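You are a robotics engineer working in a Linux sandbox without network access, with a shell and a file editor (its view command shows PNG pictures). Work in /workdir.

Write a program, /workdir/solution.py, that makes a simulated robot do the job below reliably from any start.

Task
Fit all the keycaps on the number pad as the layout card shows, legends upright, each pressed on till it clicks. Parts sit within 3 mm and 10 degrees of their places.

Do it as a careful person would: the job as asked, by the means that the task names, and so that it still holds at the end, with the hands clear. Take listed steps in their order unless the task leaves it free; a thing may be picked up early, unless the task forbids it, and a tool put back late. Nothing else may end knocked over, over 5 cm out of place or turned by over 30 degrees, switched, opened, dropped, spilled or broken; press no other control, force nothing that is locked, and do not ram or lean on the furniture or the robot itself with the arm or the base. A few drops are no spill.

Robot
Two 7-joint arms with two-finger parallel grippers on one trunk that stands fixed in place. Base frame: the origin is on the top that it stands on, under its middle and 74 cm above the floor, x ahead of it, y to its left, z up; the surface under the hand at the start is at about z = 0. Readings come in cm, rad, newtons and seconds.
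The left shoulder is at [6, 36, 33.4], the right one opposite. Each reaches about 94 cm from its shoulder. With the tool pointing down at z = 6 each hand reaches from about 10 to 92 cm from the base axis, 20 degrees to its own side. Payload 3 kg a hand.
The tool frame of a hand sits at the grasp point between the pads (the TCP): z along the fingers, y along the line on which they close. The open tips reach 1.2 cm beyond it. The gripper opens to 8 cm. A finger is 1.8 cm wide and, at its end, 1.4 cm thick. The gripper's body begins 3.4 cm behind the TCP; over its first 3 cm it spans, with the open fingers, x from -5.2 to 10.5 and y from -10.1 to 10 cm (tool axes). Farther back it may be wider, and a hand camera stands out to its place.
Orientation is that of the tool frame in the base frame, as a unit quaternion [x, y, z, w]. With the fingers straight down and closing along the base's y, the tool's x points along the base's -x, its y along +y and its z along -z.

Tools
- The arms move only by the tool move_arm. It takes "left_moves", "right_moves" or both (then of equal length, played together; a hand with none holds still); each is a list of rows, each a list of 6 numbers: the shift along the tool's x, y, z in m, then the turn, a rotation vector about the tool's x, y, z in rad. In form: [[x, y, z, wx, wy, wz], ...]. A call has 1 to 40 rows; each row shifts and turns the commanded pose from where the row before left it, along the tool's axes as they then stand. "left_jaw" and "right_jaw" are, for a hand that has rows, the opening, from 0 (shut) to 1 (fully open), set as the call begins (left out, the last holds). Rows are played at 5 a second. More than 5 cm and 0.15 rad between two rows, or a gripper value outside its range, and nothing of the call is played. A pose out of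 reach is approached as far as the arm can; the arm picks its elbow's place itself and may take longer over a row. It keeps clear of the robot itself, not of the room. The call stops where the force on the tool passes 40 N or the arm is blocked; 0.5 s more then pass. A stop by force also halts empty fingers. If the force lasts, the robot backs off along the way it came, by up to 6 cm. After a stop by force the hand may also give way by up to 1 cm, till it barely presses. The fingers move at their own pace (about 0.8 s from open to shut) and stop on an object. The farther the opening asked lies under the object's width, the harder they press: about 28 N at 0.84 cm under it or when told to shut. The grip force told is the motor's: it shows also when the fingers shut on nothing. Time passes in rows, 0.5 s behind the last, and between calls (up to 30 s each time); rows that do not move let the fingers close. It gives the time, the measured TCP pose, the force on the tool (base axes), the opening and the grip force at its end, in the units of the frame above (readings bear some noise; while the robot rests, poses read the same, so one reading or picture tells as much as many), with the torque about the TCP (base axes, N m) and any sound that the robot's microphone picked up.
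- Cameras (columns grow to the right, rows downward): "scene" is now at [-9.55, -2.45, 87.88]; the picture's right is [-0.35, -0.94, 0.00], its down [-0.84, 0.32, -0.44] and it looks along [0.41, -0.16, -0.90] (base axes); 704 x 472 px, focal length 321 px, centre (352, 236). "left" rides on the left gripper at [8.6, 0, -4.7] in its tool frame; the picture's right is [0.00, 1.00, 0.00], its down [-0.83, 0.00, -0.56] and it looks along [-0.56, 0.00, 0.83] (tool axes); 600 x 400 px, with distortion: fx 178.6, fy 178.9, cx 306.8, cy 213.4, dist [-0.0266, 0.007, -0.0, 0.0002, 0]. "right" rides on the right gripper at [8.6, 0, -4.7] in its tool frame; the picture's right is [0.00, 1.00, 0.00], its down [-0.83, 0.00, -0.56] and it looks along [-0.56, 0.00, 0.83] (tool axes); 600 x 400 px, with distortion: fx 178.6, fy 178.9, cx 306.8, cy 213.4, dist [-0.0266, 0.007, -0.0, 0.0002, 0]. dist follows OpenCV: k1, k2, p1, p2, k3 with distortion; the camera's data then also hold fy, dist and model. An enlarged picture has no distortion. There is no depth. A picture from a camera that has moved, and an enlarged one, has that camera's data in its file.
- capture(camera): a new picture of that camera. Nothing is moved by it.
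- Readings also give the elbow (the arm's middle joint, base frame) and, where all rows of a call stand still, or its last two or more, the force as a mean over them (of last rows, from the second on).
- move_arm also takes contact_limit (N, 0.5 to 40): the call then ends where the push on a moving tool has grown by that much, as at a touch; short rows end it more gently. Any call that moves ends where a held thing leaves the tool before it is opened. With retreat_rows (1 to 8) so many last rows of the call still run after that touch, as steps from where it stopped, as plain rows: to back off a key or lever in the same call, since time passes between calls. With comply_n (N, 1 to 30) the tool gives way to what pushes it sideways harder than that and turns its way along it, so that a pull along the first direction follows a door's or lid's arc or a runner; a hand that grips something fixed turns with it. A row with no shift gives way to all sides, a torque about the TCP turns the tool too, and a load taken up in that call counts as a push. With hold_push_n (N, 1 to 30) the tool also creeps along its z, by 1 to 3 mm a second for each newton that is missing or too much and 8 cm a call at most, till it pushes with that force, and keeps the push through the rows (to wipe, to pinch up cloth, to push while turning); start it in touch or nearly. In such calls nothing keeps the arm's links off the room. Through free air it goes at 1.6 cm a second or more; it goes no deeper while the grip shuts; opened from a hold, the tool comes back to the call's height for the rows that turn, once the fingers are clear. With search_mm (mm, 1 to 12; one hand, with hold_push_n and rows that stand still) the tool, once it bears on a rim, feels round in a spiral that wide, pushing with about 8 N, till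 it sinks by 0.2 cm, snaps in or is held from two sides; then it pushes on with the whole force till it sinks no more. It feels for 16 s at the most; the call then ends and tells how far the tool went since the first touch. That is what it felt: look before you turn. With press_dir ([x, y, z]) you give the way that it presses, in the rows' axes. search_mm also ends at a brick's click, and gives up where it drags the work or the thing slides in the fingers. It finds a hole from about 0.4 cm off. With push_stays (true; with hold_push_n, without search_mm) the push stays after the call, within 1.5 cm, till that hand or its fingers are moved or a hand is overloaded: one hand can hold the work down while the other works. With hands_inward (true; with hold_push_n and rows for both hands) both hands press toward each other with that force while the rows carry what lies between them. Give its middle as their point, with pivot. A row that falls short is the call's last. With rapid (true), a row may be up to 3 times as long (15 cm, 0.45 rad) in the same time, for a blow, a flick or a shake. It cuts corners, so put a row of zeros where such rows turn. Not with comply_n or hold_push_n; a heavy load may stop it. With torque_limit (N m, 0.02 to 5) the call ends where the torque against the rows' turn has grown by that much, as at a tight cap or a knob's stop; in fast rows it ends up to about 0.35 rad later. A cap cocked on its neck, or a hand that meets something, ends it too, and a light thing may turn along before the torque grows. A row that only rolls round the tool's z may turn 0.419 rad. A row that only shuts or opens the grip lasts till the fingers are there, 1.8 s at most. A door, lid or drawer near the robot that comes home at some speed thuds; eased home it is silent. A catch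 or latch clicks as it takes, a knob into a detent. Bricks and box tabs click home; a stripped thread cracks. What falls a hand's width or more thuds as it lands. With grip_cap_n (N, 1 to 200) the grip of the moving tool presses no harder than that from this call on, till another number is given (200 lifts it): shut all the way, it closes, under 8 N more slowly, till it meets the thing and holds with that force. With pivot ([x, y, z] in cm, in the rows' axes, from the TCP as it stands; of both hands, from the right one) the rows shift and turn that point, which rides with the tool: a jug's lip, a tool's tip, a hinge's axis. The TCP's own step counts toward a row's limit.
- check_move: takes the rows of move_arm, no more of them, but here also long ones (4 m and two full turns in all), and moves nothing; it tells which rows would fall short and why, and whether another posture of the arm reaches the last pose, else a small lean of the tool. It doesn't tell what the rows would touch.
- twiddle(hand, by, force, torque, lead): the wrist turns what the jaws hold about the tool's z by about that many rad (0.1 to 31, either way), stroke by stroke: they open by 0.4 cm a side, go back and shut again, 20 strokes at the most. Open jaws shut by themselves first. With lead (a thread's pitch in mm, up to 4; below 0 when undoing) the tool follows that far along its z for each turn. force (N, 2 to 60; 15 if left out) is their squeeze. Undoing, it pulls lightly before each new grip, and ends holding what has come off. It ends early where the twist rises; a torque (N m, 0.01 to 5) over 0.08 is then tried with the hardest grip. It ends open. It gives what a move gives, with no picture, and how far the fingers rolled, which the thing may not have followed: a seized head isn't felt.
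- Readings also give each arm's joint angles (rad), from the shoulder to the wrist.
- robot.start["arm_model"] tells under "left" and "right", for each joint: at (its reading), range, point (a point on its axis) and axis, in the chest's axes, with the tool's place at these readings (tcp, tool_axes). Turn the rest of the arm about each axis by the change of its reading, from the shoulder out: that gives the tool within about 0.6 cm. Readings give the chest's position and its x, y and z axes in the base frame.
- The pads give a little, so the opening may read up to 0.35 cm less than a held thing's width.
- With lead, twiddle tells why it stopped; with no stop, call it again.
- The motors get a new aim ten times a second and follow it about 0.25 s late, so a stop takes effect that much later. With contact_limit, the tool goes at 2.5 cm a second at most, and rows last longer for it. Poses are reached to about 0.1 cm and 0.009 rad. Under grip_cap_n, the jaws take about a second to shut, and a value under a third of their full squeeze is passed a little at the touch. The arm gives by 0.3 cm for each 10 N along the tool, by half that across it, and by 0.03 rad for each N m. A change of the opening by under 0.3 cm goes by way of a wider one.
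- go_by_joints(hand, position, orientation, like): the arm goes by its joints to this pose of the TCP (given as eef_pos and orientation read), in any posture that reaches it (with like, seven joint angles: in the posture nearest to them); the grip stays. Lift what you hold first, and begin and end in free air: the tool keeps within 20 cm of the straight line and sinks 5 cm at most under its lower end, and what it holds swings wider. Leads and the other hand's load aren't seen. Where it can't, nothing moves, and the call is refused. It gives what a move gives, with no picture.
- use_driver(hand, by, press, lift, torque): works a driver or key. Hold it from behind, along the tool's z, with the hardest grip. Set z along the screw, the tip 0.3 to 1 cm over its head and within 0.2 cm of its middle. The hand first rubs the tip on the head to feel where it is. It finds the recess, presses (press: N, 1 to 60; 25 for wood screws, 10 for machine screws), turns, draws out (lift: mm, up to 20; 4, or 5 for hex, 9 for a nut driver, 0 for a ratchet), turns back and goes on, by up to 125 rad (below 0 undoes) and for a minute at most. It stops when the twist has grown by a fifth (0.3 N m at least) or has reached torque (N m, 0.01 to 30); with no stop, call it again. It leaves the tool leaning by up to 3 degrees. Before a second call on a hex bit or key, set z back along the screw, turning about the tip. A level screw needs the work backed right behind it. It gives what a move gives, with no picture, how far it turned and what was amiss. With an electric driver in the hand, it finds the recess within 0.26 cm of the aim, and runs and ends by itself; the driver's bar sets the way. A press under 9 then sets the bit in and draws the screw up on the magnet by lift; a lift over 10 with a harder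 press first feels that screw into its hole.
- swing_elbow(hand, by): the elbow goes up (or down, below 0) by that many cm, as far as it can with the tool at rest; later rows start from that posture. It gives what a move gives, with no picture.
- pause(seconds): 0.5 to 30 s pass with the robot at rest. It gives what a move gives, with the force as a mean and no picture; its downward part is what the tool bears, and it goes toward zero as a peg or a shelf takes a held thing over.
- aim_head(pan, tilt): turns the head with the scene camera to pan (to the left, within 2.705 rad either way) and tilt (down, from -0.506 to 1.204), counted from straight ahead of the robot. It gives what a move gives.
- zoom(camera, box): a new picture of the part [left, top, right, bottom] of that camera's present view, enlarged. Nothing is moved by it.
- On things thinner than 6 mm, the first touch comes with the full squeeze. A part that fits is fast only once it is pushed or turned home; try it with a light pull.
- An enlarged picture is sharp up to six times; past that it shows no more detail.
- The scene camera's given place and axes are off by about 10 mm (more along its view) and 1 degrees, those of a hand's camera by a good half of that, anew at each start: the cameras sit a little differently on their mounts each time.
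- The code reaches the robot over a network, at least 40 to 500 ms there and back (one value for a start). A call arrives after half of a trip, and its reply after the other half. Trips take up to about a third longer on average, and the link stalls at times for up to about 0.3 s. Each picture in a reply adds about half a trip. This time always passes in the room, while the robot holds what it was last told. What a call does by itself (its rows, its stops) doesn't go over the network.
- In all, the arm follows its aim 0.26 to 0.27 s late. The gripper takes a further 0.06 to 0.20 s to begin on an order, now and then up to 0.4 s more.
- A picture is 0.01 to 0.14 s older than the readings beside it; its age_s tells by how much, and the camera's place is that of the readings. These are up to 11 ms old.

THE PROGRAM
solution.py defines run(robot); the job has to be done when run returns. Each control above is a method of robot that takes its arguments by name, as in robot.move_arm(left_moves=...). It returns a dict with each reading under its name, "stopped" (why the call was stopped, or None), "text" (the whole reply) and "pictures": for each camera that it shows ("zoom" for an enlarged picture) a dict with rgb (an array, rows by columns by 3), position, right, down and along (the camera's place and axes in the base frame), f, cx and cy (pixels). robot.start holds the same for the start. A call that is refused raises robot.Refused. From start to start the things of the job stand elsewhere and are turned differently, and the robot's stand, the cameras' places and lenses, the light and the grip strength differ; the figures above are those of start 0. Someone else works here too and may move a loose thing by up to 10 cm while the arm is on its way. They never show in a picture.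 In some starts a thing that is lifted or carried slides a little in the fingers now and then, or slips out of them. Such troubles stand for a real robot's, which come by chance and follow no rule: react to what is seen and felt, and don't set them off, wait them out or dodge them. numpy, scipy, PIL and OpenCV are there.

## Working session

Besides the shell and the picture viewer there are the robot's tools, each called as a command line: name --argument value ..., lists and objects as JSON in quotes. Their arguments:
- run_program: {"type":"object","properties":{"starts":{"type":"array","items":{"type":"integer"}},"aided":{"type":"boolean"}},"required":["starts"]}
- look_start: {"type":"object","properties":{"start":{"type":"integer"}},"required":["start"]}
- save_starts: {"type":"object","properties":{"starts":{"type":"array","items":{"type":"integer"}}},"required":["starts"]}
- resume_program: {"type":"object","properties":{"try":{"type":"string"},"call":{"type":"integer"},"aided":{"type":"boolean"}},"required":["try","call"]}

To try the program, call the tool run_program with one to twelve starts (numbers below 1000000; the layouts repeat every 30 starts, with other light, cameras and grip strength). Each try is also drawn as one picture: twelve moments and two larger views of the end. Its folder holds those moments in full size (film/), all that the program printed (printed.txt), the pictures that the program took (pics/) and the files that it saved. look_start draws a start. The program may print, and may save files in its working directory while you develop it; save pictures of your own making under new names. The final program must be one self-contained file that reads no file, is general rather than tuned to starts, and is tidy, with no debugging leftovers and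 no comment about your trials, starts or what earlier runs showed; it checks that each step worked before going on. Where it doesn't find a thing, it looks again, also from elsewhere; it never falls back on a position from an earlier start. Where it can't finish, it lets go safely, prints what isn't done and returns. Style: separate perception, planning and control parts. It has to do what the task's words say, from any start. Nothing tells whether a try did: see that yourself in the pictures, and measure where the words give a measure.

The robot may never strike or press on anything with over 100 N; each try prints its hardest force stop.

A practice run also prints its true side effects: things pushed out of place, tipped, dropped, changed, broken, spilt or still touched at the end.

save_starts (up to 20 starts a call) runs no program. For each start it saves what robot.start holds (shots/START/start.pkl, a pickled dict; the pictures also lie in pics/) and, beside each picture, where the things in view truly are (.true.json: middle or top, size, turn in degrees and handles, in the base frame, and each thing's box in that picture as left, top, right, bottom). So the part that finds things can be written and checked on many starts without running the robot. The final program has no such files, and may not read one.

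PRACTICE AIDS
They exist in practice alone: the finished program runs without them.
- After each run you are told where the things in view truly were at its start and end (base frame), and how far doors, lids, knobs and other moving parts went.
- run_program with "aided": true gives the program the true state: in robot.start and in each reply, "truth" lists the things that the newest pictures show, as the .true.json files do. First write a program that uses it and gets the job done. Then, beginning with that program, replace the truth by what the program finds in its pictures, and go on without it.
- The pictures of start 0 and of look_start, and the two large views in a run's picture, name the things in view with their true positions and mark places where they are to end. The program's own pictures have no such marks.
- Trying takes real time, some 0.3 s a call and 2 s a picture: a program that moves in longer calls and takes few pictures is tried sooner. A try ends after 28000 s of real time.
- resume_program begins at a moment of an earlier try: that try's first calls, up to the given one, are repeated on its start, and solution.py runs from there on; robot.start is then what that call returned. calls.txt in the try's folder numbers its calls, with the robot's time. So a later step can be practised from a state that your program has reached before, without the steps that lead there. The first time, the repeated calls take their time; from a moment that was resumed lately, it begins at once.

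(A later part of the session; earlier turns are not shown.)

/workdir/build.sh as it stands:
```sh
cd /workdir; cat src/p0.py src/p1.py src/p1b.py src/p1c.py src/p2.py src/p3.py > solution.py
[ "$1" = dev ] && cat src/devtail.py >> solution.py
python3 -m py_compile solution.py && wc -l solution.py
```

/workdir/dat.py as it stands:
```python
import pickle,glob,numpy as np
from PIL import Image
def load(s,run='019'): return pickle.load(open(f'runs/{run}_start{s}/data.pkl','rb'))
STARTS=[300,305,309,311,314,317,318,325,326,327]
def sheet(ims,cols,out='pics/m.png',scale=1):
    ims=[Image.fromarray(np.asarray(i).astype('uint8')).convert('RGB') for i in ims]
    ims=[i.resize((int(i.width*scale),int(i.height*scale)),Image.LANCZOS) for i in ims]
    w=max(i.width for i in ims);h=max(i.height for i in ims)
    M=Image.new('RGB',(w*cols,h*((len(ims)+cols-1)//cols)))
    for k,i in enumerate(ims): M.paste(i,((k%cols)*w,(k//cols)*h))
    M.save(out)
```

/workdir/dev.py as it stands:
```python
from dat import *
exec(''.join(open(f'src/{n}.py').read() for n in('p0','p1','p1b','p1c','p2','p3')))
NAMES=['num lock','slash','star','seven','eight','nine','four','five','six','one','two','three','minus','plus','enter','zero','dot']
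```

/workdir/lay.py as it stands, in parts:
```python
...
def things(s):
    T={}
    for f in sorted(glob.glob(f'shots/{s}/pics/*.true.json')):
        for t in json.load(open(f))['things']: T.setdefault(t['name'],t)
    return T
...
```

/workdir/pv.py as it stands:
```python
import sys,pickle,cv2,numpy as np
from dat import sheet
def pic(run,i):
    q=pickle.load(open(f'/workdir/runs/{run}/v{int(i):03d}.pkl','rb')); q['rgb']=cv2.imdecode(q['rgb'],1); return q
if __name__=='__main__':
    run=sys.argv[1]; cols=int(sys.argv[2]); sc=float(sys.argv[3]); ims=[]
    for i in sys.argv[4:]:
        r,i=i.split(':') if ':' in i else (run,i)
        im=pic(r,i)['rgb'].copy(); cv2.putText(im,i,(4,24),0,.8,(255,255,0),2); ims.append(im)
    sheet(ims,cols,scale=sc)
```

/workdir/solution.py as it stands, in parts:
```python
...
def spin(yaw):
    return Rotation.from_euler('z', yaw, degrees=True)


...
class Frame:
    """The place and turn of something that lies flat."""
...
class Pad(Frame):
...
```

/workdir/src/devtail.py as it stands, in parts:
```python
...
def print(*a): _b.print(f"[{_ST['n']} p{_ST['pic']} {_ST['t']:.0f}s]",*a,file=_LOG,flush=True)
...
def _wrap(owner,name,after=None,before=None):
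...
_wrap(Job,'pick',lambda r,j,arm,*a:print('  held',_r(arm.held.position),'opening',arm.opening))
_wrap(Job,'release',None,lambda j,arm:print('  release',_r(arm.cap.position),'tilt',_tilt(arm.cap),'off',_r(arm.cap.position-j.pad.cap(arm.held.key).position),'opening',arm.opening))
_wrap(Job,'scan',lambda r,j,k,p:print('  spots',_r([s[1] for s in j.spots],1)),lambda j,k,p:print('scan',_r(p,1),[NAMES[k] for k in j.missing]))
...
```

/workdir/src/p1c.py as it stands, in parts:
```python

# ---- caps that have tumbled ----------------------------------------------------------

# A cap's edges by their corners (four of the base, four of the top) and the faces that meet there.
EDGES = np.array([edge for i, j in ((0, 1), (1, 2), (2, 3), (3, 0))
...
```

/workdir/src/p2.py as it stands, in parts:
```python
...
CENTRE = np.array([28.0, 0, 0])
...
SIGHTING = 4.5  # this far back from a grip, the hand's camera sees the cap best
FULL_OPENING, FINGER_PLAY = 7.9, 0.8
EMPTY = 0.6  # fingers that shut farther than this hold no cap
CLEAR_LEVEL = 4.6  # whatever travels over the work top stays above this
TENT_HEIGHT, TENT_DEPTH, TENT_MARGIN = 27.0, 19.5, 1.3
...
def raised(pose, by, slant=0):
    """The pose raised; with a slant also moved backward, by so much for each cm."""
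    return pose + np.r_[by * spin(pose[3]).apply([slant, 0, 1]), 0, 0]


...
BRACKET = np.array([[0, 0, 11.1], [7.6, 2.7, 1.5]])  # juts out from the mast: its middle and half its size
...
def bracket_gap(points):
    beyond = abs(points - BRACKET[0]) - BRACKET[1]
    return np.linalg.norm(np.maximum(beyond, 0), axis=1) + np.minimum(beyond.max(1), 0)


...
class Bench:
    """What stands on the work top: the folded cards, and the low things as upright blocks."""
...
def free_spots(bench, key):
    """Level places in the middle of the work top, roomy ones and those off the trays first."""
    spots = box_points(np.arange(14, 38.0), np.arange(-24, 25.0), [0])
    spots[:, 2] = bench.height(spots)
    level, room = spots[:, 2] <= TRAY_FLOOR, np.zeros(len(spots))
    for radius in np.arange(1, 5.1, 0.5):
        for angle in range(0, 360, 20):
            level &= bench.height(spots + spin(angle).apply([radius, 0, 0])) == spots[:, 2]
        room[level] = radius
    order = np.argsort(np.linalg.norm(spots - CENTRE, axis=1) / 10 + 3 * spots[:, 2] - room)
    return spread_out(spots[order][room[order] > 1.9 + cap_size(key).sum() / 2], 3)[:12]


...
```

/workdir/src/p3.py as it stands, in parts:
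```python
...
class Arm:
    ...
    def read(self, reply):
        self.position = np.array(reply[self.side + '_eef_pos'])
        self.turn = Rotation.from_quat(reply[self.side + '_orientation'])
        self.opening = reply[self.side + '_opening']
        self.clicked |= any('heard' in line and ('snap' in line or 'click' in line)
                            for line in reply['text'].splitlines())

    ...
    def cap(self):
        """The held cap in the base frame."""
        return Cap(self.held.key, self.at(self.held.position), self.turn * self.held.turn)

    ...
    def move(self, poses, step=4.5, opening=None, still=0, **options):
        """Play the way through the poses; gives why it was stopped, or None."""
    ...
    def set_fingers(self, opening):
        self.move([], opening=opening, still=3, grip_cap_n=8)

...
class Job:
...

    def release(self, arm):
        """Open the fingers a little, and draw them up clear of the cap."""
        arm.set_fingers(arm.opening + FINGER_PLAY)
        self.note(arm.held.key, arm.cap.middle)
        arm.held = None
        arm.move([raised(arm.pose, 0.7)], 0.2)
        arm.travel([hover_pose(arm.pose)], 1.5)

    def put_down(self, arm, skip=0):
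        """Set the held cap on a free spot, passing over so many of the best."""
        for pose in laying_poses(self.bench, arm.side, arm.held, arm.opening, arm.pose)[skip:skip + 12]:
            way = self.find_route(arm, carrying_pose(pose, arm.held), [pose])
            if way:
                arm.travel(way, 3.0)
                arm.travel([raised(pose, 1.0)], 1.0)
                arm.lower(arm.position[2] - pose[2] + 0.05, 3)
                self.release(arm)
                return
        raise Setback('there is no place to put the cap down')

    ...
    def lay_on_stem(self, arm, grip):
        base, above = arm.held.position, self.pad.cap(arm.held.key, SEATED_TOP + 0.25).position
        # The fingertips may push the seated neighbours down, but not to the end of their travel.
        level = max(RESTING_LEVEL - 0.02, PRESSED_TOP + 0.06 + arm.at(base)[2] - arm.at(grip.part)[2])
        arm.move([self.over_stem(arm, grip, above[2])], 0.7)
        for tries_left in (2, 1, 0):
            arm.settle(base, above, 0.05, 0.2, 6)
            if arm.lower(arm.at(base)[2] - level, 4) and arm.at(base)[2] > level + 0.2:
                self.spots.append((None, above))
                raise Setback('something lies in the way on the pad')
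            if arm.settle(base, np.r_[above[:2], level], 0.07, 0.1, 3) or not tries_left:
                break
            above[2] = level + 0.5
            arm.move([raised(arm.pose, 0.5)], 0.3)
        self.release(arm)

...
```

```bash
cd /workdir; python3 pv.py runs/043_start3024 3 1 99 100 101; sed -n 205,218p runs/043_start3024/log.txt | cut -c1-200
```

```text
[608 p97 935s] inspect [39.0, 22.2, 0.8] ['six']
[611 p98 938s]   still missing []
[611 p98 938s] fetch left six [39.1, 22.2, 0.6] 166 tilt 0 (195, -14, 2.15, -0.1, [0.71, 0.0], 0, '')
[614 p99 944s] !! setback: the cap has been moved
[615 p99 946s]   enter left
[617 p99 954s] fetch left six [39.2, 22.2, 0.6] 155 tilt 0 (195, 15, 2.15, 0.25, [-0.71, 0.0], 0, '')
[620 p100 958s] !! setback: the cap has been moved
[621 p100 960s]   enter left
[623 p100 963s] fetch left six [39.1, 22.2, 0.6] 166 tilt 0 (15, 15, 2.15, -0.1, [-0.71, 0.0], 0, '')
[626 p101 969s]   sight [39.06, 22.21, 0.0] 166.2 ('err', [-0.04, 0.01, -0.03], 0.2, 'tilt', 0)
[629 p101 974s]     lower 5 False pinch 0.54 F [0.8, 0.5, -0.8] 
[634 p101 981s]   held [-0.81, -0.0, 1.76] opening 1.48
[638 p101 992s]     lower 3 True pinch 0.51 F [0.3, -0.1, 0.9] 
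[638 p101 992s]   release [15.14, -8.11, -0.01] tilt 0 off [-12.25, -10.73, -2.25] opening 1.48Traceback (most recent call last):
  File "/workdir/pv.py", line 9, in <module>
    im=pic(r,i)['rgb'].copy(); cv2.putText(im,i,(4,24),0,.8,(255,255,0),2); ims.append(im)
       ~~~^^^^^
  File "/workdir/pv.py", line 4, in pic
    q=pickle.load(open(f'/workdir/runs/{run}/v{int(i):03d}.pkl','rb')); q['rgb']=cv2.imdecode(q['rgb'],1); return q
                  ~~~~^^^^^^^^^^^^^^^^^^^^^^^^^^^^^^^^^^^^^^^^^^^^^^^
FileNotFoundError: [Errno 2] No such file or directory: '/workdir/runs/runs/043_start3024/v099.pkl'
```

```bash
cd /workdir; python3 pv.py 043_start3024 2 0.8 98 99 100 101; cat v43.py
```

```text
from v36 import *
def sights(run):
    L=open(f'runs/{run}/log.txt').read().replace('np.float64','').splitlines(); errs=[]
    for l in L:
        m=re.search(r'calibrated \d+ (\[.*?\])',l)
        if m: errs.append(np.array(eval(m[1])))
        m=re.search(r'\] (seat|finish|fetch) (\w+) (\w+)',l)
        if m: side=m[2]; k=[n.split()[0] for n in NAMES].index(m[3]); last=l
        m=re.search(r'p(\d+) \d+s\] (  sight |!! setback: the cap is not where)',l)
        if m: yield int(m[1]),k,errs[side=='right'],'sight' in m[2],last
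if __name__=='__main__':
  ims=[]
  for run in ('041_start3016','041_start3018','041_start3023','041_start3026','041_start3028','041_start3041'):
    leg=legs(run)
    for p,k,e,ok,last in sights(run):
        if ok: continue
        q=pic(run,p); v=View(q,e); t=[t for t in q['truth'] or [] if t['name']==NAMES[k]+' keycap']
        out=[]; im=q['rgb'].copy()
        for o in cap_outlines(v,leg[k].colour):
            cap,mis=fit_upright(v,o,k); r=best_reading(v,cap,k,leg); cv2.polylines(im,[o],True,(255,0,0))
            long = max(cv2.minAreaRect(v.locate(o, 0.6)[:, :2].astype(np.float32))[1])
            out.append((np.round(cap.position,1).tolist(),round(mis,3),round(float(r[0]),2),round(long,2)))
        print(run,p,NAMES[k],t and t[0]['centre'],out); cv2.putText(im,run[-4:]+f' {p}',(4,24),0,.8,(255,255,0),2); ims.append(im)
  sheet(ims,5,scale=.45)
```

View /workdir/pics/m.png

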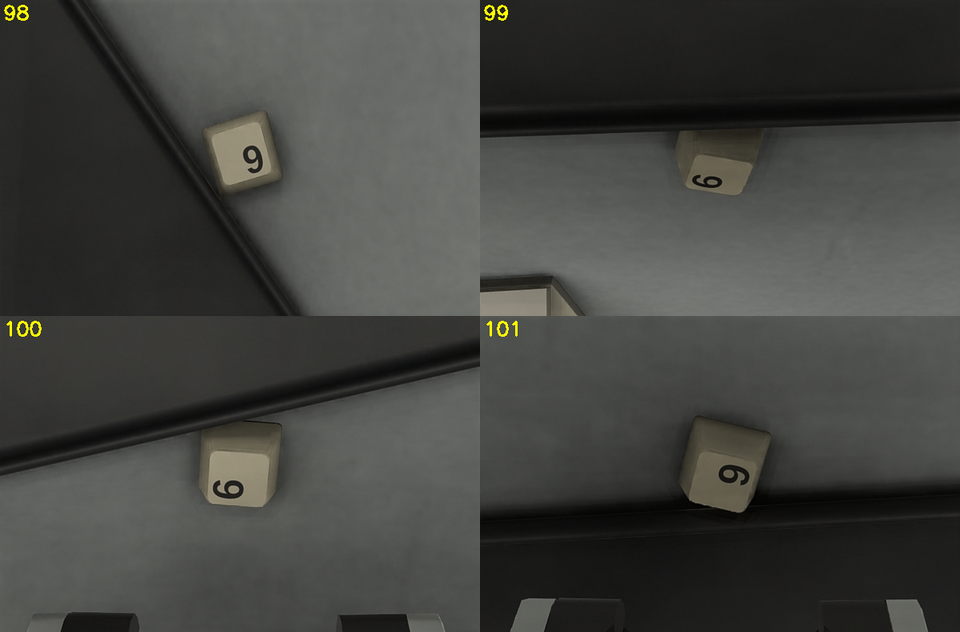

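```bash
cd /workdir; python3 - <<'E'
import re
p=open('src/p2.py').read()
p=p.replace('''    """Level places in the middle of the work top, roomy ones and those off the trays first."""''','''    """Level places in the middle of the work top; first the roomy ones, off the trays and away from the mast."""''')
p=p.replace('''    order = np.argsort(np.linalg.norm(spots - CENTRE, axis=1) / 10 + 3 * spots[:, 2] - room)
''','''    cramped = np.maximum(0, 11 - bracket_gap(spots + BRACKET[0]))
    order = np.argsort(np.linalg.norm(spots - CENTRE, axis=1) / 10 + 3 * spots[:, 2] + cramped / 2 - room)
''')
p=p.replace('''FULL_OPENING, FINGER_PLAY = 7.9, 0.8
''','''FULL_OPENING, FINGER_PLAY = 7.9, 0.8
PAD_PLAY = 0.5  # between seated caps, the fingers open no more than this
''')
open('src/p2.py','w').write(p)
p=open('src/p3.py').read()
p=p.replace('''    def release(self, arm):
        """Open the fingers a little, and draw them up clear of the cap."""
        arm.set_fingers(arm.opening + FINGER_PLAY)
''','''    def release(self, arm, play):
        """Open the fingers a little, and draw them up clear of the cap."""
        arm.set_fingers(arm.opening + play)
''')
p=p.replace('''                self.release(arm)
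                return''','''                self.release(arm, FINGER_PLAY)
                return''')
p=p.replace('''            arm.move([raised(arm.pose, 0.5)], 0.3)
        self.release(arm)''','''            arm.move([raised(arm.pose, 0.5)], 0.3)
        self.release(arm, PAD_PLAY)''')
open('src/p3.py','w').write(p)
p=open('src/p1c.py').read()
p=p.replace("\n# ---- caps that have tumbled","\n\n# ---- caps that have tumbled",1)
open('src/p1c.py','w').write(p)
p=open('src/devtail.py').read()
p=p.replace("_wrap(Job,'release',None,lambda j,arm:","_wrap(Job,'release',None,lambda j,arm,play:")
open('src/devtail.py','w').write(p)
E
diff -r src old/src_043; sh build.sh dev; grep -n -B3 -A2 "caps that have tumbled" solution.py
cat > v46.py <<'E'
from dev import *
import lay
for s in (24,25,0,13,5,9):
    T=lay.things(s); pad=T['number pad']; tp=np.array(pad['centre'])+spin(pad['yaw']).apply([0,-.4,0]); P=Pad(tp[0],tp[1],pad['yaw'])
    trays=[Frame(t['centre'][0],t['centre'][1],t['yaw']) for n,t in T.items() if 'tray' in n]
    b=Bench([],trays,[],P,set(),{})
    print(s,len(trays),[n for n in T if 'keycap' not in n],np.round(free_spots(b,14),1).tolist())
E
python3 v46.py
```

```text
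diff -r src/devtail.py old/src_043/devtail.py
48c48
< _wrap(Job,'release',None,lambda j,arm,play:print('  release',_r(arm.cap.position),'tilt',_tilt(arm.cap),'off',_r(arm.cap.position-j.pad.cap(arm.held.key).position),'opening',arm.opening))
---
> _wrap(Job,'release',None,lambda j,arm:print('  release',_r(arm.cap.position),'tilt',_tilt(arm.cap),'off',_r(arm.cap.position-j.pad.cap(arm.held.key).position),'opening',arm.opening))
diff -r src/p1c.py old/src_043/p1c.py
2d1
< 
diff -r src/p2.py old/src_043/p2.py
22d21
< PAD_PLAY = 0.5  # between seated caps, the fingers open no more than this
413c412
<     """Level places in the middle of the work top; first the roomy ones, off the trays and away from the mast."""
---
>     """Level places in the middle of the work top, roomy ones and those off the trays first."""
421,422c420
<     cramped = np.maximum(0, 11 - bracket_gap(spots + BRACKET[0]))
<     order = np.argsort(np.linalg.norm(spots - CENTRE, axis=1) / 10 + 3 * spots[:, 2] + cramped / 2 - room)
---
>     order = np.argsort(np.linalg.norm(spots - CENTRE, axis=1) / 10 + 3 * spots[:, 2] - room)
diff -r src/p3.py old/src_043/p3.py
481c481
<     def release(self, arm, play):
---
>     def release(self, arm):
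483c483
<         arm.set_fingers(arm.opening + play)
---
>         arm.set_fingers(arm.opening + FINGER_PLAY)
497c497
<                 self.release(arm, FINGER_PLAY)
---
>                 self.release(arm)
541c541
<         self.release(arm, PAD_PLAY)
---
>         self.release(arm)
2018 solution.py
574-                                     basis.T @ (np.array(self.true) - self.seen))
575-
576-
577:# ---- caps that have tumbled ----------------------------------------------------------
578-
579-# A cap's edges by their corners (four of the base, four of the top) and the faces that meet there.
24 0 ['number pad'] [[28.0, -7.0, 0.0], [24.0, -7.0, 0.0], [32.0, -7.0, 0.0], [21.0, -6.0, 0.0], [35.0, -6.0, 0.0], [29.0, -10.0, 0.0], [25.0, -10.0, 0.0], [33.0, -10.0, 0.0], [36.0, -9.0, 0.0], [20.0, -9.0, 0.0], [18.0, -5.0, 0.0], [28.0, -13.0, 0.0]]
25 0 ['number pad'] [[28.0, 0.0, 0.0], [27.0, -3.0, 0.0], [29.0, 3.0, 0.0], [31.0, -1.0, 0.0], [32.0, 2.0, 0.0], [30.0, -4.0, 0.0], [26.0, 5.0, 0.0], [34.0, -2.0, 0.0], [30.0, 6.0, 0.0], [28.0, -7.0, 0.0], [33.0, 5.0, 0.0], [35.0, 1.0, 0.0]]
0 0 ['number pad'] [[29.0, 0.0, 0.0], [28.0, 3.0, 0.0], [30.0, -3.0, 0.0], [32.0, 1.0, 0.0], [31.0, 4.0, 0.0], [33.0, -2.0, 0.0], [25.0, 5.0, 0.0], [31.0, -6.0, 0.0], [28.0, 7.0, 0.0], [35.0, 2.0, 0.0], [34.0, 5.0, 0.0], [34.0, -5.0, 0.0]]
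13 0 ['number pad'] [[28.0, 0.0, 0.0], [31.0, 1.0, 0.0], [25.0, 1.0, 0.0], [27.0, -3.0, 0.0], [31.0, -3.0, 0.0], [24.0, -2.0, 0.0], [28.0, -6.0, 0.0], [34.0, 0.0, 0.0], [22.0, 2.0, 0.0], [23.0, -5.0, 0.0], [21.0, -1.0, 0.0], [34.0, -4.0, 0.0]]
5 0 ['number pad'] [[28.0, -1.0, 0.0], [26.0, 2.0, 0.0], [25.0, -2.0, 0.0], [29.0, -4.0, 0.0], [32.0, -3.0, 0.0], [23.0, 1.0, 0.0], [26.0, -5.0, 0.0], [25.0, 5.0, 0.0], [22.0, -3.0, 0.0], [22.0, 4.0, 0.0], [30.0, -7.0, 0.0], [33.0, -6.0, 0.0]]
9 0 ['number pad'] [[28.0, -7.0, 0.0], [24.0, -7.0, 0.0], [32.0, -7.0, 0.0], [21.0, -6.0, 0.0], [35.0, -6.0, 0.0], [29.0, -10.0, 0.0], [25.0, -10.0, 0.0], [33.0, -10.0, 0.0], [36.0, -9.0, 0.0], [20.0, -9.0, 0.0], [18.0, -5.0, 0.0], [28.0, -13.0, 0.0]]
```

run_program --starts '[4021,4022,4023,4024,4025,4026,4027,4028,4029,4030,4047,4044]' --aided true

```text
start 4021: the program ran to its end; ended at 878 s after 624 calls; force stops 0; side effects: none; picture: runs/044_start4021/film.png
truly, at the start (base frame, cm): number pad middle [27.8, 3.5, 1.1], turned -90.0 degrees; num lock keycap middle [16.2, 23.0, 0.6], turned -180.0 degrees; slash keycap middle [11.3, 6.8, 0.6], turned -29.0 degrees; star keycap middle [42.4, -7.9, 0.6], turned 83.0 degrees; minus keycap middle [38.9, -0.9, 0.6], turned 103.0 degrees; seven keycap middle [32.1, -19.5, 1.0], turned 179.0 degrees; eight keycap middle [43.0, 12.8, 0.6], turned 95.0 degrees; nine keycap middle [33.4, 12.6, 1.0], turned -59.0 degrees; plus keycap middle [32.6, -9.1, 1.0], turned -85.0 degrees; four keycap middle [35.0, -30.5, 0.6], turned -173.0 degrees; five keycap middle [15.6, 12.4, 0.6], turned -148.0 degrees; six keycap middle [38.3, 6.9, 0.6], turned -85.0 degrees; one keycap middle [7.6, 13.8, 0.6], turned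 -14.0 degrees; two keycap middle [14.8, -3.8, 0.6], turned -56.0 degrees; three keycap middle [43.9, 26.3, 0.6], turned 169.0 degrees; enter keycap middle [35.6, 17.1, 1.0], turned 110.0 degrees
truly, at the end (base frame, cm): number pad middle [27.8, 3.5, 1.1], turned -90.0 degrees; num lock keycap middle [31.2, 6.3, 2.8], turned -90.0 degrees; slash keycap middle [31.2, 4.4, 2.8], turned -90.0 degrees; star keycap middle [31.2, 2.5, 2.8], turned -92.0 degrees; minus keycap middle [31.2, 0.6, 2.8], turned -91.0 degrees; seven keycap middle [29.3, 6.3, 2.8], turned -91.0 degrees; eight keycap middle [29.3, 4.4, 2.8], turned -90.0 degrees; nine keycap middle [29.3, 2.5, 2.8], turned -91.0 degrees; plus keycap middle [28.4, 0.6, 2.8], turned -90.0 degrees; four keycap middle [27.4, 6.4, 2.8], turned -90.0 degrees; five keycap middle [27.4, 4.4, 2.8], turned -90.0 degrees; six keycap middle [27.4, 2.5, 2.8], turned -91.0 degrees; one keycap middle [25.5, 6.4, 2.8], turned -90.0 degrees; two keycap middle [25.5, 4.5, 2.8], turned -90.0 degrees; three keycap middle [25.5, 2.5, 2.8], turned -93.0 degrees; enter keycap middle [24.5, 0.6, 2.8], turned -89.0 degrees
0 events; [624 p92 878s] All the caps are fitted.
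[624 p92 878s] real 785

start 4022: the program ran to its end; ended at 879 s after 596 calls; force stops 0; side effects: none; picture: runs/044_start4022/film.png
truly, at the start (base frame, cm): number pad middle [27.8, 3.5, 1.1], turned -90.0 degrees; num lock keycap middle [32.6, 26.8, 1.0], turned -146.0 degrees; slash keycap middle [29.4, 12.1, 0.6], turned -71.0 degrees; star keycap middle [17.8, 5.5, 0.6], turned 116.0 degrees; minus keycap middle [44.2, -28.0, 0.6], turned 104.0 degrees; seven keycap middle [34.6, -18.4, 1.0], turned -173.0 degrees; eight keycap middle [11.6, 15.2, 0.6], turned -35.0 degrees; nine keycap middle [41.0, 9.2, 0.6], turned 139.0 degrees; plus keycap middle [29.5, -9.6, 1.0], turned -96.0 degrees; four keycap middle [41.8, -6.2, 0.6], turned 135.0 degrees; five keycap middle [24.7, 28.0, 1.0], turned 32.0 degrees; six keycap middle [18.0, 0.6, 0.6], turned 92.0 degrees; one keycap middle [44.3, 28.2, 0.6], turned 116.0 degrees; two keycap middle [30.8, -20.0, 1.0], turned 107.0 degrees; three keycap middle [40.6, -1.4, 0.6], turned -123.0 degrees; enter keycap middle [43.1, 3.6, 0.6], turned -40.0 degrees
truly, at the end (base frame, cm): number pad middle [27.8, 3.5, 1.1], turned -90.0 degrees; num lock keycap middle [31.2, 6.4, 2.8], turned -88.0 degrees; slash keycap middle [31.2, 4.5, 2.8], turned -89.0 degrees; star keycap middle [31.2, 2.6, 2.8], turned -90.0 degrees; minus keycap middle [31.2, 0.7, 2.8], turned -90.0 degrees; seven keycap middle [29.2, 6.4, 2.8], turned -90.0 degrees; eight keycap middle [29.3, 4.5, 2.8], turned -90.0 degrees; nine keycap middle [29.3, 2.6, 2.8], turned -89.0 degrees; plus keycap middle [28.3, 0.7, 2.8], turned -89.0 degrees; four keycap middle [27.3, 6.4, 2.8], turned -89.0 degrees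; five keycap middle [27.4, 4.5, 2.8], turned -89.0 degrees; six keycap middle [27.4, 2.5, 2.8], turned -90.0 degrees; one keycap middle [25.4, 6.3, 2.8], turned -89.0 degrees; two keycap middle [25.5, 4.4, 2.8], turned -90.0 degrees; three keycap middle [25.5, 2.5, 2.8], turned -90.0 degrees; enter keycap middle [24.5, 0.6, 2.8], turned -90.0 degrees
1 events; [596 p86 879s] All the caps are fitted.
[596 p86 879s] real 770

start 4023: the program ran to its end; ended at 958 s after 597 calls; force stops 0; side effects: none; picture: runs/044_start4023/film.png
truly, at the start (base frame, cm): number pad middle [27.8, -6.5, 1.1], turned -90.0 degrees; num lock keycap middle [43.3, 16.7, 0.6], turned -31.0 degrees; slash keycap middle [15.3, -11.7, 0.6], turned -159.0 degrees; star keycap middle [17.3, -31.0, 0.6], turned -57.0 degrees; minus keycap middle [36.8, -11.3, 0.6], turned -138.0 degrees; seven keycap middle [34.2, -28.4, 1.0], turned -175.0 degrees; eight keycap middle [44.5, -30.4, 0.6], turned -11.0 degrees; nine keycap middle [38.0, -6.3, 0.6], turned 137.0 degrees; plus keycap middle [42.1, -21.0, 0.6], turned -173.0 degrees; four keycap middle [31.6, -36.9, 0.6], turned -158.0 degrees; five keycap middle [14.6, 2.3, 0.6], turned 137.0 degrees; six keycap middle [42.6, -8.5, 0.6], turned -168.0 degrees; one keycap middle [24.1, 21.9, 0.6], turned -79.0 degrees; two keycap middle [39.9, -31.0, 0.6], turned -161.0 degrees; three keycap middle [34.7, 9.1, 1.0], turned -46.0 degrees; enter keycap middle [28.1, 4.2, 1.0], turned 12.0 degrees
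truly, at the end (base frame, cm): number pad middle [27.8, -6.5, 1.1], turned -90.0 degrees; num lock keycap middle [31.2, -3.6, 2.8], turned -89.0 degrees; slash keycap middle [31.2, -5.5, 2.8], turned -90.0 degrees; star keycap middle [31.2, -7.5, 2.8], turned -90.0 degrees; minus keycap middle [31.2, -9.4, 2.8], turned -91.0 degrees; seven keycap middle [29.3, -3.6, 2.8], turned -90.0 degrees; eight keycap middle [29.3, -5.5, 2.8], turned -90.0 degrees; nine keycap middle [29.3, -7.4, 2.8], turned -90.0 degrees; plus keycap middle [28.4, -9.3, 2.8], turned -90.0 degrees; four keycap middle [27.4, -3.6, 2.8], turned -91.0 degrees; five keycap middle [27.4, -5.5, 2.8], turned -90.0 degrees; six keycap middle [27.4, -7.4, 2.8], turned -91.0 degrees; one keycap middle [25.5, -3.6, 2.8], turned -93.0 degrees; two keycap middle [25.5, -5.5, 2.8], turned -90.0 degrees; three keycap middle [25.5, -7.4, 2.8], turned -90.0 degrees; enter keycap middle [24.5, -9.3, 2.8], turned -91.0 degrees
0 events; [597 p90 958s] All the caps are fitted.
[597 p90 958s] real 823

start 4024: the program ran to its end; ended at 1335 s after 817 calls; force stops 0; side effects: none; picture: runs/044_start4024/film.png
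truly, at the start (base frame, cm): number pad middle [27.8, 3.5, 1.1], turned -90.0 degrees; star keycap middle [8.6, -4.6, 0.6], turned -140.0 degrees; minus keycap middle [15.0, -25.3, 0.6], turned 14.0 degrees; seven keycap middle [34.6, -18.4, 1.0], turned -173.0 degrees; eight keycap middle [13.4, -13.8, 0.6], turned 106.0 degrees; plus keycap middle [40.6, -14.0, 0.6], turned 32.0 degrees; four keycap middle [30.8, -9.6, 1.0], turned -76.0 degrees; five keycap middle [9.3, 14.9, 0.6], turned -48.0 degrees; six keycap middle [35.7, 37.5, 0.6], turned -7.0 degrees; three keycap middle [10.2, 22.1, 0.6], turned -55.0 degrees; enter keycap middle [40.8, 27.9, 0.6], turned 135.0 degrees; zero keycap middle [24.5, -13.4, 1.0], turned -87.0 degrees; dot keycap middle [39.7, 5.0, 0.6], turned -90.0 degrees; layout card middle [55.3, 8.1, 13.3], turned -86.0 degrees; cap tray middle [29.8, -13.5, 0.5], turned -90.0 degrees; knurled knob middle [46.7, 41.7, 1.2], turned -89.0 degrees
truly, at the end (base frame, cm): number pad middle [27.8, 3.6, 1.1], turned -90.0 degrees; num lock keycap middle [31.2, 6.4, 2.8], turned -93.0 degrees; slash keycap middle [31.2, 4.5, 2.8], turned -90.0 degrees; star keycap middle [31.2, 2.6, 2.8], turned -92.0 degrees; minus keycap middle [31.2, 0.7, 2.8], turned -90.0 degrees; seven keycap middle [29.3, 6.4, 2.8], turned -90.0 degrees; eight keycap middle [29.3, 4.5, 2.8], turned -91.0 degrees; nine keycap middle [29.3, 2.6, 2.8], turned -90.0 degrees; plus keycap middle [28.4, 0.7, 2.8], turned -89.0 degrees; four keycap middle [27.4, 6.4, 2.8], turned -92.0 degrees; five keycap middle [27.4, 4.5, 2.8], turned -91.0 degrees; six keycap middle [27.4, 2.6, 2.8], turned -91.0 degrees; one keycap middle [25.5, 6.4, 2.8], turned -92.0 degrees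; two keycap middle [25.5, 4.5, 2.8], turned -89.0 degrees; three keycap middle [25.5, 2.6, 2.8], turned -89.0 degrees; enter keycap middle [24.6, 0.7, 2.8], turned -88.0 degrees
truly, parts that move: stem slides from 0 (shut) to 4 (open) mm: -0 at the start, -0 to 1.8 on the way, -0 at the end
3 events; [817 p126 1334s] All the caps are fitted.
[817 p126 1334s] real 1130

start 4025: the program ran to its end; ended at 943 s after 644 calls; force stops 0; side effects: none; picture: runs/044_start4025/film.png
truly, at the start (base frame, cm): number pad middle [37.0, 6.6, 1.1], turned 87.0 degrees; num lock keycap middle [43.2, 28.0, 0.6], turned -14.0 degrees; slash keycap middle [29.9, 14.9, 0.6], turned -125.0 degrees; star keycap middle [25.5, -25.7, 0.6], turned -77.0 degrees; minus keycap middle [36.2, -4.8, 1.0], turned -100.0 degrees; seven keycap middle [34.6, -13.4, 1.0], turned -173.0 degrees; eight keycap middle [14.4, -19.6, 0.6], turned 68.0 degrees; nine keycap middle [16.1, 15.0, 0.6], turned -178.0 degrees; plus keycap middle [24.7, -1.7, 1.0], turned -2.0 degrees; four keycap middle [17.2, -15.4, 0.6], turned -32.0 degrees; five keycap middle [25.2, 12.2, 0.6], turned -31.0 degrees; six keycap middle [13.3, 26.0, 0.6], turned -35.0 degrees; one keycap middle [30.2, 26.3, 1.0], turned -126.0 degrees; two keycap middle [21.4, 6.0, 0.6], turned 171.0 degrees; three keycap middle [9.2, 14.2, 0.6], turned 31.0 degrees; enter keycap middle [29.4, 21.8, 1.0], turned -62.0 degrees
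truly, at the end (base frame, cm): number pad middle [37.0, 6.6, 1.1], turned 87.0 degrees; num lock keycap middle [33.5, 3.9, 2.8], turned 87.0 degrees; slash keycap middle [33.6, 5.8, 2.8], turned 87.0 degrees; star keycap middle [33.6, 7.7, 2.8], turned 88.0 degrees; minus keycap middle [33.7, 9.6, 2.8], turned 91.0 degrees; seven keycap middle [35.4, 3.8, 2.8], turned 87.0 degrees; eight keycap middle [35.5, 5.7, 2.8], turned 87.0 degrees; nine keycap middle [35.5, 7.6, 2.8], turned 88.0 degrees; plus keycap middle [36.6, 9.5, 2.8], turned 87.0 degrees; four keycap middle [37.3, 3.7, 2.8], turned 87.0 degrees; five keycap middle [37.4, 5.6, 2.8], turned 87.0 degrees; six keycap middle [37.5, 7.5, 2.8], turned 87.0 degrees; one keycap middle [39.2, 3.6, 2.8], turned 87.0 degrees; two keycap middle [39.3, 5.5, 2.8], turned 85.0 degrees; three keycap middle [39.4, 7.4, 2.8], turned 88.0 degrees; enter keycap middle [40.4, 9.3, 2.8], turned 87.0 degrees
0 events; [644 p102 943s] All the caps are fitted.
[644 p102 943s] real 838

start 4026: the program ran to its end; ended at 1153 s after 752 calls; force stops 0; side effects: none; picture: runs/044_start4026/film.png
truly, at the start (base frame, cm): number pad middle [27.8, 13.5, 1.1], turned -90.0 degrees; num lock keycap middle [42.9, 12.7, 0.6], turned -111.0 degrees; slash keycap middle [10.4, 14.9, 0.6], turned 10.0 degrees; star keycap middle [37.5, 9.8, 0.6], turned -115.0 degrees; minus keycap middle [7.4, 8.2, 0.6], turned 91.0 degrees; seven keycap middle [34.6, -8.4, 1.0], turned -173.0 degrees; eight keycap middle [11.6, 0.9, 0.6], turned -155.0 degrees; nine keycap middle [38.5, 14.3, 0.6], turned -25.0 degrees; plus keycap middle [36.3, -15.5, 0.6], turned -98.0 degrees; four keycap middle [28.7,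 -10.6, 1.0], turned -25.0 degrees; five keycap middle [33.9, 36.9, 1.0], turned -73.0 degrees; six keycap middle [30.3, 42.5, 0.6], turned -149.0 degrees; one keycap middle [43.0, 22.2, 0.6], turned -146.0 degrees; two keycap middle [16.7, 4.2, 0.6], turned 163.0 degrees; three keycap middle [27.4, 30.7, 1.0], turned -178.0 degrees; enter keycap middle [29.8, 23.8, 1.0], turned -135.0 degrees
truly, at the end (base frame, cm): number pad middle [27.8, 13.6, 1.1], turned -90.0 degrees; num lock keycap middle [31.3, 16.4, 2.8], turned -90.0 degrees; slash keycap middle [31.3, 14.5, 2.8], turned -89.0 degrees; star keycap middle [31.3, 12.6, 2.8], turned -91.0 degrees; minus keycap middle [31.3, 10.7, 2.8], turned -90.0 degrees; seven keycap middle [29.3, 16.4, 2.8], turned -91.0 degrees; eight keycap middle [29.3, 14.5, 2.8], turned -90.0 degrees; nine keycap middle [29.3, 12.6, 2.8], turned -90.0 degrees; plus keycap middle [28.4, 10.7, 2.8], turned -91.0 degrees; four keycap middle [27.4, 16.4, 2.8], turned -90.0 degrees; five keycap middle [27.4, 14.5, 2.8], turned -90.0 degrees; six keycap middle [27.4, 12.6, 2.8], turned -90.0 degrees; one keycap middle [25.5, 16.4, 2.8], turned -90.0 degrees; two keycap middle [25.5, 14.5, 2.8], turned -90.0 degrees; three keycap middle [25.5, 12.6, 2.8], turned -91.0 degrees; enter keycap middle [24.6, 10.7, 2.8], turned -89.0 degrees
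2 events; [752 p117 1152s] All the caps are fitted.
[752 p117 1152s] real 1060

start 4027: the program ran to its end; ended at 1163 s after 752 calls; force stops 0; side effects: none; picture: runs/044_start4027/film.png
truly, at the start (base frame, cm): number pad middle [23.0, 2.9, 1.1], turned -95.0 degrees; num lock keycap middle [6.1, 11.6, 0.6], turned 6.0 degrees; slash keycap middle [35.7, 3.9, 0.6], turned -154.0 degrees; star keycap middle [25.7, -26.5, 0.6], turned -153.0 degrees; plus keycap middle [41.5, -17.6, 0.6], turned -177.0 degrees; four keycap middle [7.1, -9.0, 0.6], turned 9.0 degrees; five keycap middle [40.1, -0.5, 0.6], turned 80.0 degrees; one keycap middle [41.5, 22.9, 0.6], turned 83.0 degrees; two keycap middle [22.7, -32.1, 0.6], turned 161.0 degrees; three keycap middle [10.6, 3.2, 0.6], turned 159.0 degrees; enter keycap middle [44.7, 9.7, 0.6], turned 165.0 degrees; zero keycap middle [24.5, -13.4, 1.0], turned -87.0 degrees; knurled knob middle [44.2, 39.0, 1.2], turned -90.0 degrees; thumb nut middle [39.0, 37.0, 1.0], turned -15.0 degrees; thumb nut middle [39.0, 41.0, 1.0], turned -40.0 degrees; parts tray middle [41.8, 43.0, 0.5], turned -90.0 degrees
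truly, at the end (base frame, cm): number pad middle [23.0, 2.9, 1.1], turned -96.0 degrees; num lock keycap middle [26.7, 5.4, 2.8], turned -96.0 degrees; slash keycap middle [26.5, 3.5, 2.8], turned -98.0 degrees; star keycap middle [26.3, 1.6, 2.8], turned -95.0 degrees; minus keycap middle [26.1, -0.3, 2.8], turned -95.0 degrees; seven keycap middle [24.8, 5.6, 2.8], turned -95.0 degrees; eight keycap middle [24.6, 3.7, 2.8], turned -96.0 degrees; nine keycap middle [24.4, 1.8, 2.8], turned -97.0 degrees; plus keycap middle [23.3, 0.0, 2.8], turned -95.0 degrees; four keycap middle [22.9, 5.8, 2.8], turned -96.0 degrees; five keycap middle [22.7, 3.9, 2.8], turned -94.0 degrees; six keycap middle [22.5, 2.0, 2.8], turned -98.0 degrees; one keycap middle [21.0, 6.0, 2.8], turned -96.0 degrees; two keycap middle [20.8, 4.1, 2.8], turned -96.0 degrees; three keycap middle [20.6, 2.2, 2.8], turned -95.0 degrees; enter keycap middle [19.5, 0.4, 2.8], turned -96.0 degrees
truly, parts that move: stem slides from 0 (shut) to 4 (open) mm: -0 at the start, -0 to 1.8 on the way, -0 at the end
1 events; [752 p103 1163s] All the caps are fitted.
[752 p103 1163s] real 1030

start 4028: the program ran to its end; ended at 1045 s after 717 calls; force stops 1, the hardest at 40 N; side effects: none; picture: runs/044_start4028/film.png
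truly, at the start (base frame, cm): number pad middle [27.8, -1.5, 1.1], turned -90.0 degrees; num lock keycap middle [40.9, 2.0, 0.6], turned -27.0 degrees; slash keycap middle [12.6, -4.6, 0.6], turned -62.0 degrees; star keycap middle [17.6, -6.4, 0.6], turned -60.0 degrees; minus keycap middle [15.5, -13.6, 1.0], turned 10.0 degrees; seven keycap middle [25.2, -25.1, 1.0], turned -166.0 degrees; eight keycap middle [16.2, 13.8, 0.6], turned -143.0 degrees; nine keycap middle [13.7, 0.9, 0.6], turned -34.0 degrees; plus keycap middle [23.7, -17.6, 1.0], turned -45.0 degrees; four keycap middle [19.5, -21.3, 1.0], turned -109.0 degrees; five keycap middle [27.8, 17.0, 1.0], turned 170.0 degrees; six keycap middle [29.5, 27.9, 0.6], turned -142.0 degrees; one keycap middle [31.1, 12.2, 1.0], turned 125.0 degrees; two keycap middle [35.9, -10.1, 0.6], turned 172.0 degrees; three keycap middle [34.2, 16.5, 1.0], turned 177.0 degrees; enter keycap middle [52.4, 19.0, 0.6], turned 145.0 degrees
truly, at the end (base frame, cm): number pad middle [27.8, -1.5, 1.1], turned -90.0 degrees; num lock keycap middle [31.2, 1.4, 2.8], turned -90.0 degrees; slash keycap middle [31.2, -0.5, 2.8], turned -90.0 degrees; star keycap middle [31.2, -2.4, 2.8], turned -91.0 degrees; minus keycap middle [31.2, -4.3, 2.8], turned -88.0 degrees; seven keycap middle [29.3, 1.4, 2.8], turned -90.0 degrees; eight keycap middle [29.3, -0.5, 2.8], turned -93.0 degrees; nine keycap middle [29.3, -2.4, 2.8], turned -90.0 degrees; plus keycap middle [28.3, -4.3, 2.8], turned -91.0 degrees; four keycap middle [27.4, 1.4, 2.8], turned -88.0 degrees; five keycap middle [27.4, -0.5, 2.8], turned -90.0 degrees; six keycap middle [27.4, -2.4, 2.8], turned -91.0 degrees; one keycap middle [25.5, 1.4, 2.8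], turned -90.0 degrees; two keycap middle [25.5, -0.5, 2.8], turned -90.0 degrees; three keycap middle [25.5, -2.4, 2.8], turned -90.0 degrees; enter keycap middle [24.5, -4.3, 2.8], turned -91.0 degrees
1 events; [717 p139 1045s] All the caps are fitted.
[717 p139 1045s] real 946

start 4029: the program ran to its end; ended at 1222 s after 763 calls; force stops 0; side effects: none; picture: runs/044_start4029/film.png
truly, at the start (base frame, cm): number pad middle [27.8, 3.5, 1.1], turned -90.0 degrees; num lock keycap middle [37.2, 25.0, 1.0], turned 177.0 degrees; slash keycap middle [19.5, -1.4, 0.6], turned -85.0 degrees; star keycap middle [12.0, -25.5, 0.6], turned 123.0 degrees; minus keycap middle [12.7, -2.0, 0.6], turned -138.0 degrees; seven keycap middle [34.6, -18.4, 1.0], turned -173.0 degrees; eight keycap middle [36.5, -14.1, 1.0], turned -136.0 degrees; nine keycap middle [42.6, 11.5, 0.6], turned 56.0 degrees; plus keycap middle [7.4, -7.3, 0.6], turned -138.0 degrees; four keycap middle [16.2, -11.6, 0.6], turned -63.0 degrees; five keycap middle [37.8, 9.2, 0.6], turned 66.0 degrees; six keycap middle [23.2, 19.8, 1.0], turned 39.0 degrees; one keycap middle [28.9, 31.8, 0.6], turned 166.0 degrees; two keycap middle [44.2, -16.3, 0.6], turned 12.0 degrees; three keycap middle [3.8, 24.8, 0.6], turned 99.0 degrees; enter keycap middle [17.0, 5.1, 0.6], turned 167.0 degrees
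truly, at the end (base frame, cm): number pad middle [27.8, 3.5, 1.1], turned -90.0 degrees; num lock keycap middle [31.2, 6.4, 2.8], turned -89.0 degrees; slash keycap middle [31.2, 4.5, 2.8], turned -94.0 degrees; star keycap middle [31.2, 2.6, 2.8], turned -90.0 degrees; minus keycap middle [31.2, 0.7, 2.8], turned -92.0 degrees; seven keycap middle [29.3, 6.4, 2.8], turned -93.0 degrees; eight keycap middle [29.3, 4.5, 2.8], turned -91.0 degrees; nine keycap middle [29.3, 2.6, 2.8], turned -90.0 degrees; plus keycap middle [28.3, 0.7, 2.8], turned -90.0 degrees; four keycap middle [27.4, 6.4, 2.8], turned -90.0 degrees; five keycap middle [27.4, 4.5, 2.8], turned -90.0 degrees; six keycap middle [27.4, 2.6, 2.8], turned -92.0 degrees; one keycap middle [25.5, 6.4, 2.8], turned -90.0 degrees; two keycap middle [25.5, 4.5, 2.8], turned -91.0 degrees; three keycap middle [25.5, 2.6, 2.8], turned -90.0 degrees; enter keycap middle [24.5, 0.7, 2.8], turned -90.0 degrees
1 events; [763 p106 1222s] All the caps are fitted.
[763 p106 1222s] real 1058

start 4030: the program ran to its end; ended at 987 s after 632 calls; force stops 0; side effects: none; picture: runs/044_start4030/film.png
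truly, at the start (base frame, cm): number pad middle [27.8, 3.5, 1.1], turned -90.0 degrees; num lock keycap middle [45.6, -15.6, 0.6], turned -43.0 degrees; slash keycap middle [35.7, 23.4, 1.0], turned 41.0 degrees; star keycap middle [28.6, -18.0, 1.0], turned 97.0 degrees; minus keycap middle [15.4, 6.4, 0.6], turned 145.0 degrees; seven keycap middle [34.6, -18.4, 1.0], turned -173.0 degrees; eight keycap middle [7.3, -7.4, 0.6], turned 13.0 degrees; nine keycap middle [13.9, 16.0, 0.6], turned -144.0 degrees; plus keycap middle [42.8, 5.8, 0.6], turned 71.0 degrees; four keycap middle [31.5, -26.9, 0.6], turned 177.0 degrees; five keycap middle [42.6, -7.9, 0.6], turned -149.0 degrees; six keycap middle [33.7, 27.4, 1.0], turned 147.0 degrees; one keycap middle [14.4, -8.6, 0.6], turned 54.0 degrees; two keycap middle [28.7, -6.3, 1.0], turned 123.0 degrees; three keycap middle [43.6, 29.5, 0.6], turned -2.0 degrees; enter keycap middle [42.6, 12.2, 0.6], turned -7.0 degrees
truly, at the end (base frame, cm): number pad middle [27.8, 3.5, 1.1], turned -90.0 degrees; num lock keycap middle [31.2, 6.4, 2.8], turned -92.0 degrees; slash keycap middle [31.2, 4.5, 2.8], turned -93.0 degrees; star keycap middle [31.2, 2.6, 2.8], turned -91.0 degrees; minus keycap middle [31.2, 0.6, 2.8], turned -93.0 degrees; seven keycap middle [29.3, 6.4, 2.8], turned -90.0 degrees; eight keycap middle [29.3, 4.5, 2.8], turned -90.0 degrees; nine keycap middle [29.3, 2.6, 2.8], turned -91.0 degrees; plus keycap middle [28.4, 0.7, 2.8], turned -88.0 degrees; four keycap middle [27.4, 6.4, 2.8], turned -89.0 degrees; five keycap middle [27.4, 4.5, 2.8], turned -90.0 degrees; six keycap middle [27.4, 2.6, 2.8], turned -88.0 degrees; one keycap middle [25.5, 6.4, 2.8], turned -90.0 degrees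; two keycap middle [25.5, 4.5, 2.8], turned -90.0 degrees; three keycap middle [25.5, 2.6, 2.8], turned -90.0 degrees; enter keycap middle [24.5, 0.7, 2.8], turned -91.0 degrees
2 events; [632 p95 987s] All the caps are fitted.
[632 p95 987s] real 879

start 4047: the program ran to its end; ended at 1112 s after 699 calls; force stops 0; side effects: none; picture: runs/044_start4047/film.png
truly, at the start (base frame, cm): number pad middle [27.8, -6.5, 1.1], turned -90.0 degrees; num lock keycap middle [40.5, 19.7, 0.6], turned 27.0 degrees; slash keycap middle [33.8, 8.2, 1.0], turned 79.0 degrees; star keycap middle [39.3, -10.2, 0.6], turned -88.0 degrees; minus keycap middle [8.4, -19.2, 0.6], turned 165.0 degrees; seven keycap middle [34.6, -28.4, 1.0], turned -173.0 degrees; eight keycap middle [16.9, 4.9, 0.6], turned -56.0 degrees; nine keycap middle [17.9, -16.6, 0.6], turned 79.0 degrees; plus keycap middle [27.6, -39.2, 0.6], turned -61.0 degrees; four keycap middle [7.8, -24.9, 0.6], turned -94.0 degrees; five keycap middle [18.7, -7.2, 0.6], turned -122.0 degrees; six keycap middle [31.1, 16.0, 1.0], turned -2.0 degrees; one keycap middle [36.3, -5.8, 0.6], turned 107.0 degrees; two keycap middle [36.4, -1.6, 0.6], turned 166.0 degrees; three keycap middle [42.4, 4.4, 0.6], turned 43.0 degrees; enter keycap middle [5.9, 7.2, 0.6], turned -54.0 degrees
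truly, at the end (base frame, cm): number pad middle [27.8, -6.5, 1.1], turned -90.0 degrees; num lock keycap middle [31.2, -3.6, 2.8], turned -91.0 degrees; slash keycap middle [31.2, -5.6, 2.8], turned -91.0 degrees; star keycap middle [31.2, -7.5, 2.8], turned -89.0 degrees; minus keycap middle [31.2, -9.4, 2.8], turned -93.0 degrees; seven keycap middle [29.3, -3.7, 2.8], turned -91.0 degrees; eight keycap middle [29.3, -5.6, 2.8], turned -91.0 degrees; nine keycap middle [29.3, -7.5, 2.8], turned -88.0 degrees; plus keycap middle [28.3, -9.4, 2.8], turned -90.0 degrees; four keycap middle [27.4, -3.7, 2.8], turned -90.0 degrees; five keycap middle [27.4, -5.6, 2.8], turned -90.0 degrees; six keycap middle [27.4, -7.5, 2.8], turned -91.0 degrees; one keycap middle [25.5, -3.7, 2.8], turned -91.0 degrees; two keycap middle [25.5, -5.6, 2.8], turned -91.0 degrees; three keycap middle [25.5, -7.5, 2.8], turned -91.0 degrees; enter keycap middle [24.5, -9.4, 2.8], turned -92.0 degrees
2 events; [699 p101 1112s] All the caps are fitted.
[699 p101 1112s] real 991

start 4044: the program ran to its end; ended at 1130 s after 740 calls; force stops 0; side effects: none; picture: runs/044_start4044/film.png
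truly, at the start (base frame, cm): number pad middle [27.8, 3.5, 1.1], turned -90.0 degrees; slash keycap middle [41.5, 16.7, 0.6], turned 93.0 degrees; seven keycap middle [34.6, -18.4, 1.0], turned -173.0 degrees; eight keycap middle [42.7, 2.1, 0.6], turned -15.0 degrees; plus keycap middle [12.0, -15.4, 0.6], turned 67.0 degrees; four keycap middle [37.9, 1.0, 0.6], turned 80.0 degrees; five keycap middle [13.5, -3.1, 0.6], turned 91.0 degrees; six keycap middle [39.1, 22.2, 0.6], turned 166.0 degrees; one keycap middle [11.4, 13.5, 0.6], turned -139.0 degrees; two keycap middle [42.8, -16.1, 0.6], turned -43.0 degrees; three keycap middle [42.2, 28.2, 0.6], turned 71.0 degrees; enter keycap middle [9.1, 25.1, 0.6], turned 88.0 degrees; zero keycap middle [24.5, -13.4, 1.0], turned -87.0 degrees; dot keycap middle [13.3, 1.4, 0.6], turned 160.0 degrees; layout card middle [58.7, -2.3, 13.3], turned -81.0 degrees; knurled knob middle [44.2, 39.0, 1.2], turned -90.0 degrees
truly, at the end (base frame, cm): number pad middle [27.8, 3.5, 1.1], turned -90.0 degrees; num lock keycap middle [31.2, 6.4, 2.8], turned -90.0 degrees; slash keycap middle [31.2, 4.5, 2.8], turned -90.0 degrees; star keycap middle [31.2, 2.6, 2.8], turned -90.0 degrees; minus keycap middle [31.2, 0.7, 2.8], turned -92.0 degrees; seven keycap middle [29.3, 6.4, 2.8], turned -89.0 degrees; eight keycap middle [29.3, 4.5, 2.8], turned -89.0 degrees; nine keycap middle [29.3, 2.6, 2.8], turned -91.0 degrees; plus keycap middle [28.3, 0.7, 2.8], turned -90.0 degrees; four keycap middle [27.4, 6.4, 2.8], turned -90.0 degrees; five keycap middle [27.4, 4.5, 2.8], turned -90.0 degrees; six keycap middle [27.4, 2.6, 2.8], turned -93.0 degrees; one keycap middle [25.5, 6.4, 2.8], turned -90.0 degrees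; two keycap middle [25.5, 4.5, 2.8], turned -90.0 degrees; three keycap middle [25.5, 2.6, 2.8], turned -92.0 degrees; enter keycap middle [24.5, 0.7, 2.8], turned -91.0 degrees
truly, parts that move: stem slides from 0 (shut) to 4 (open) mm: -0 at the start, -0 to -0 on the way, -0 at the end
3 events; [740 p110 1130s] All the caps are fitted.
[740 p110 1130s] real 1032
```

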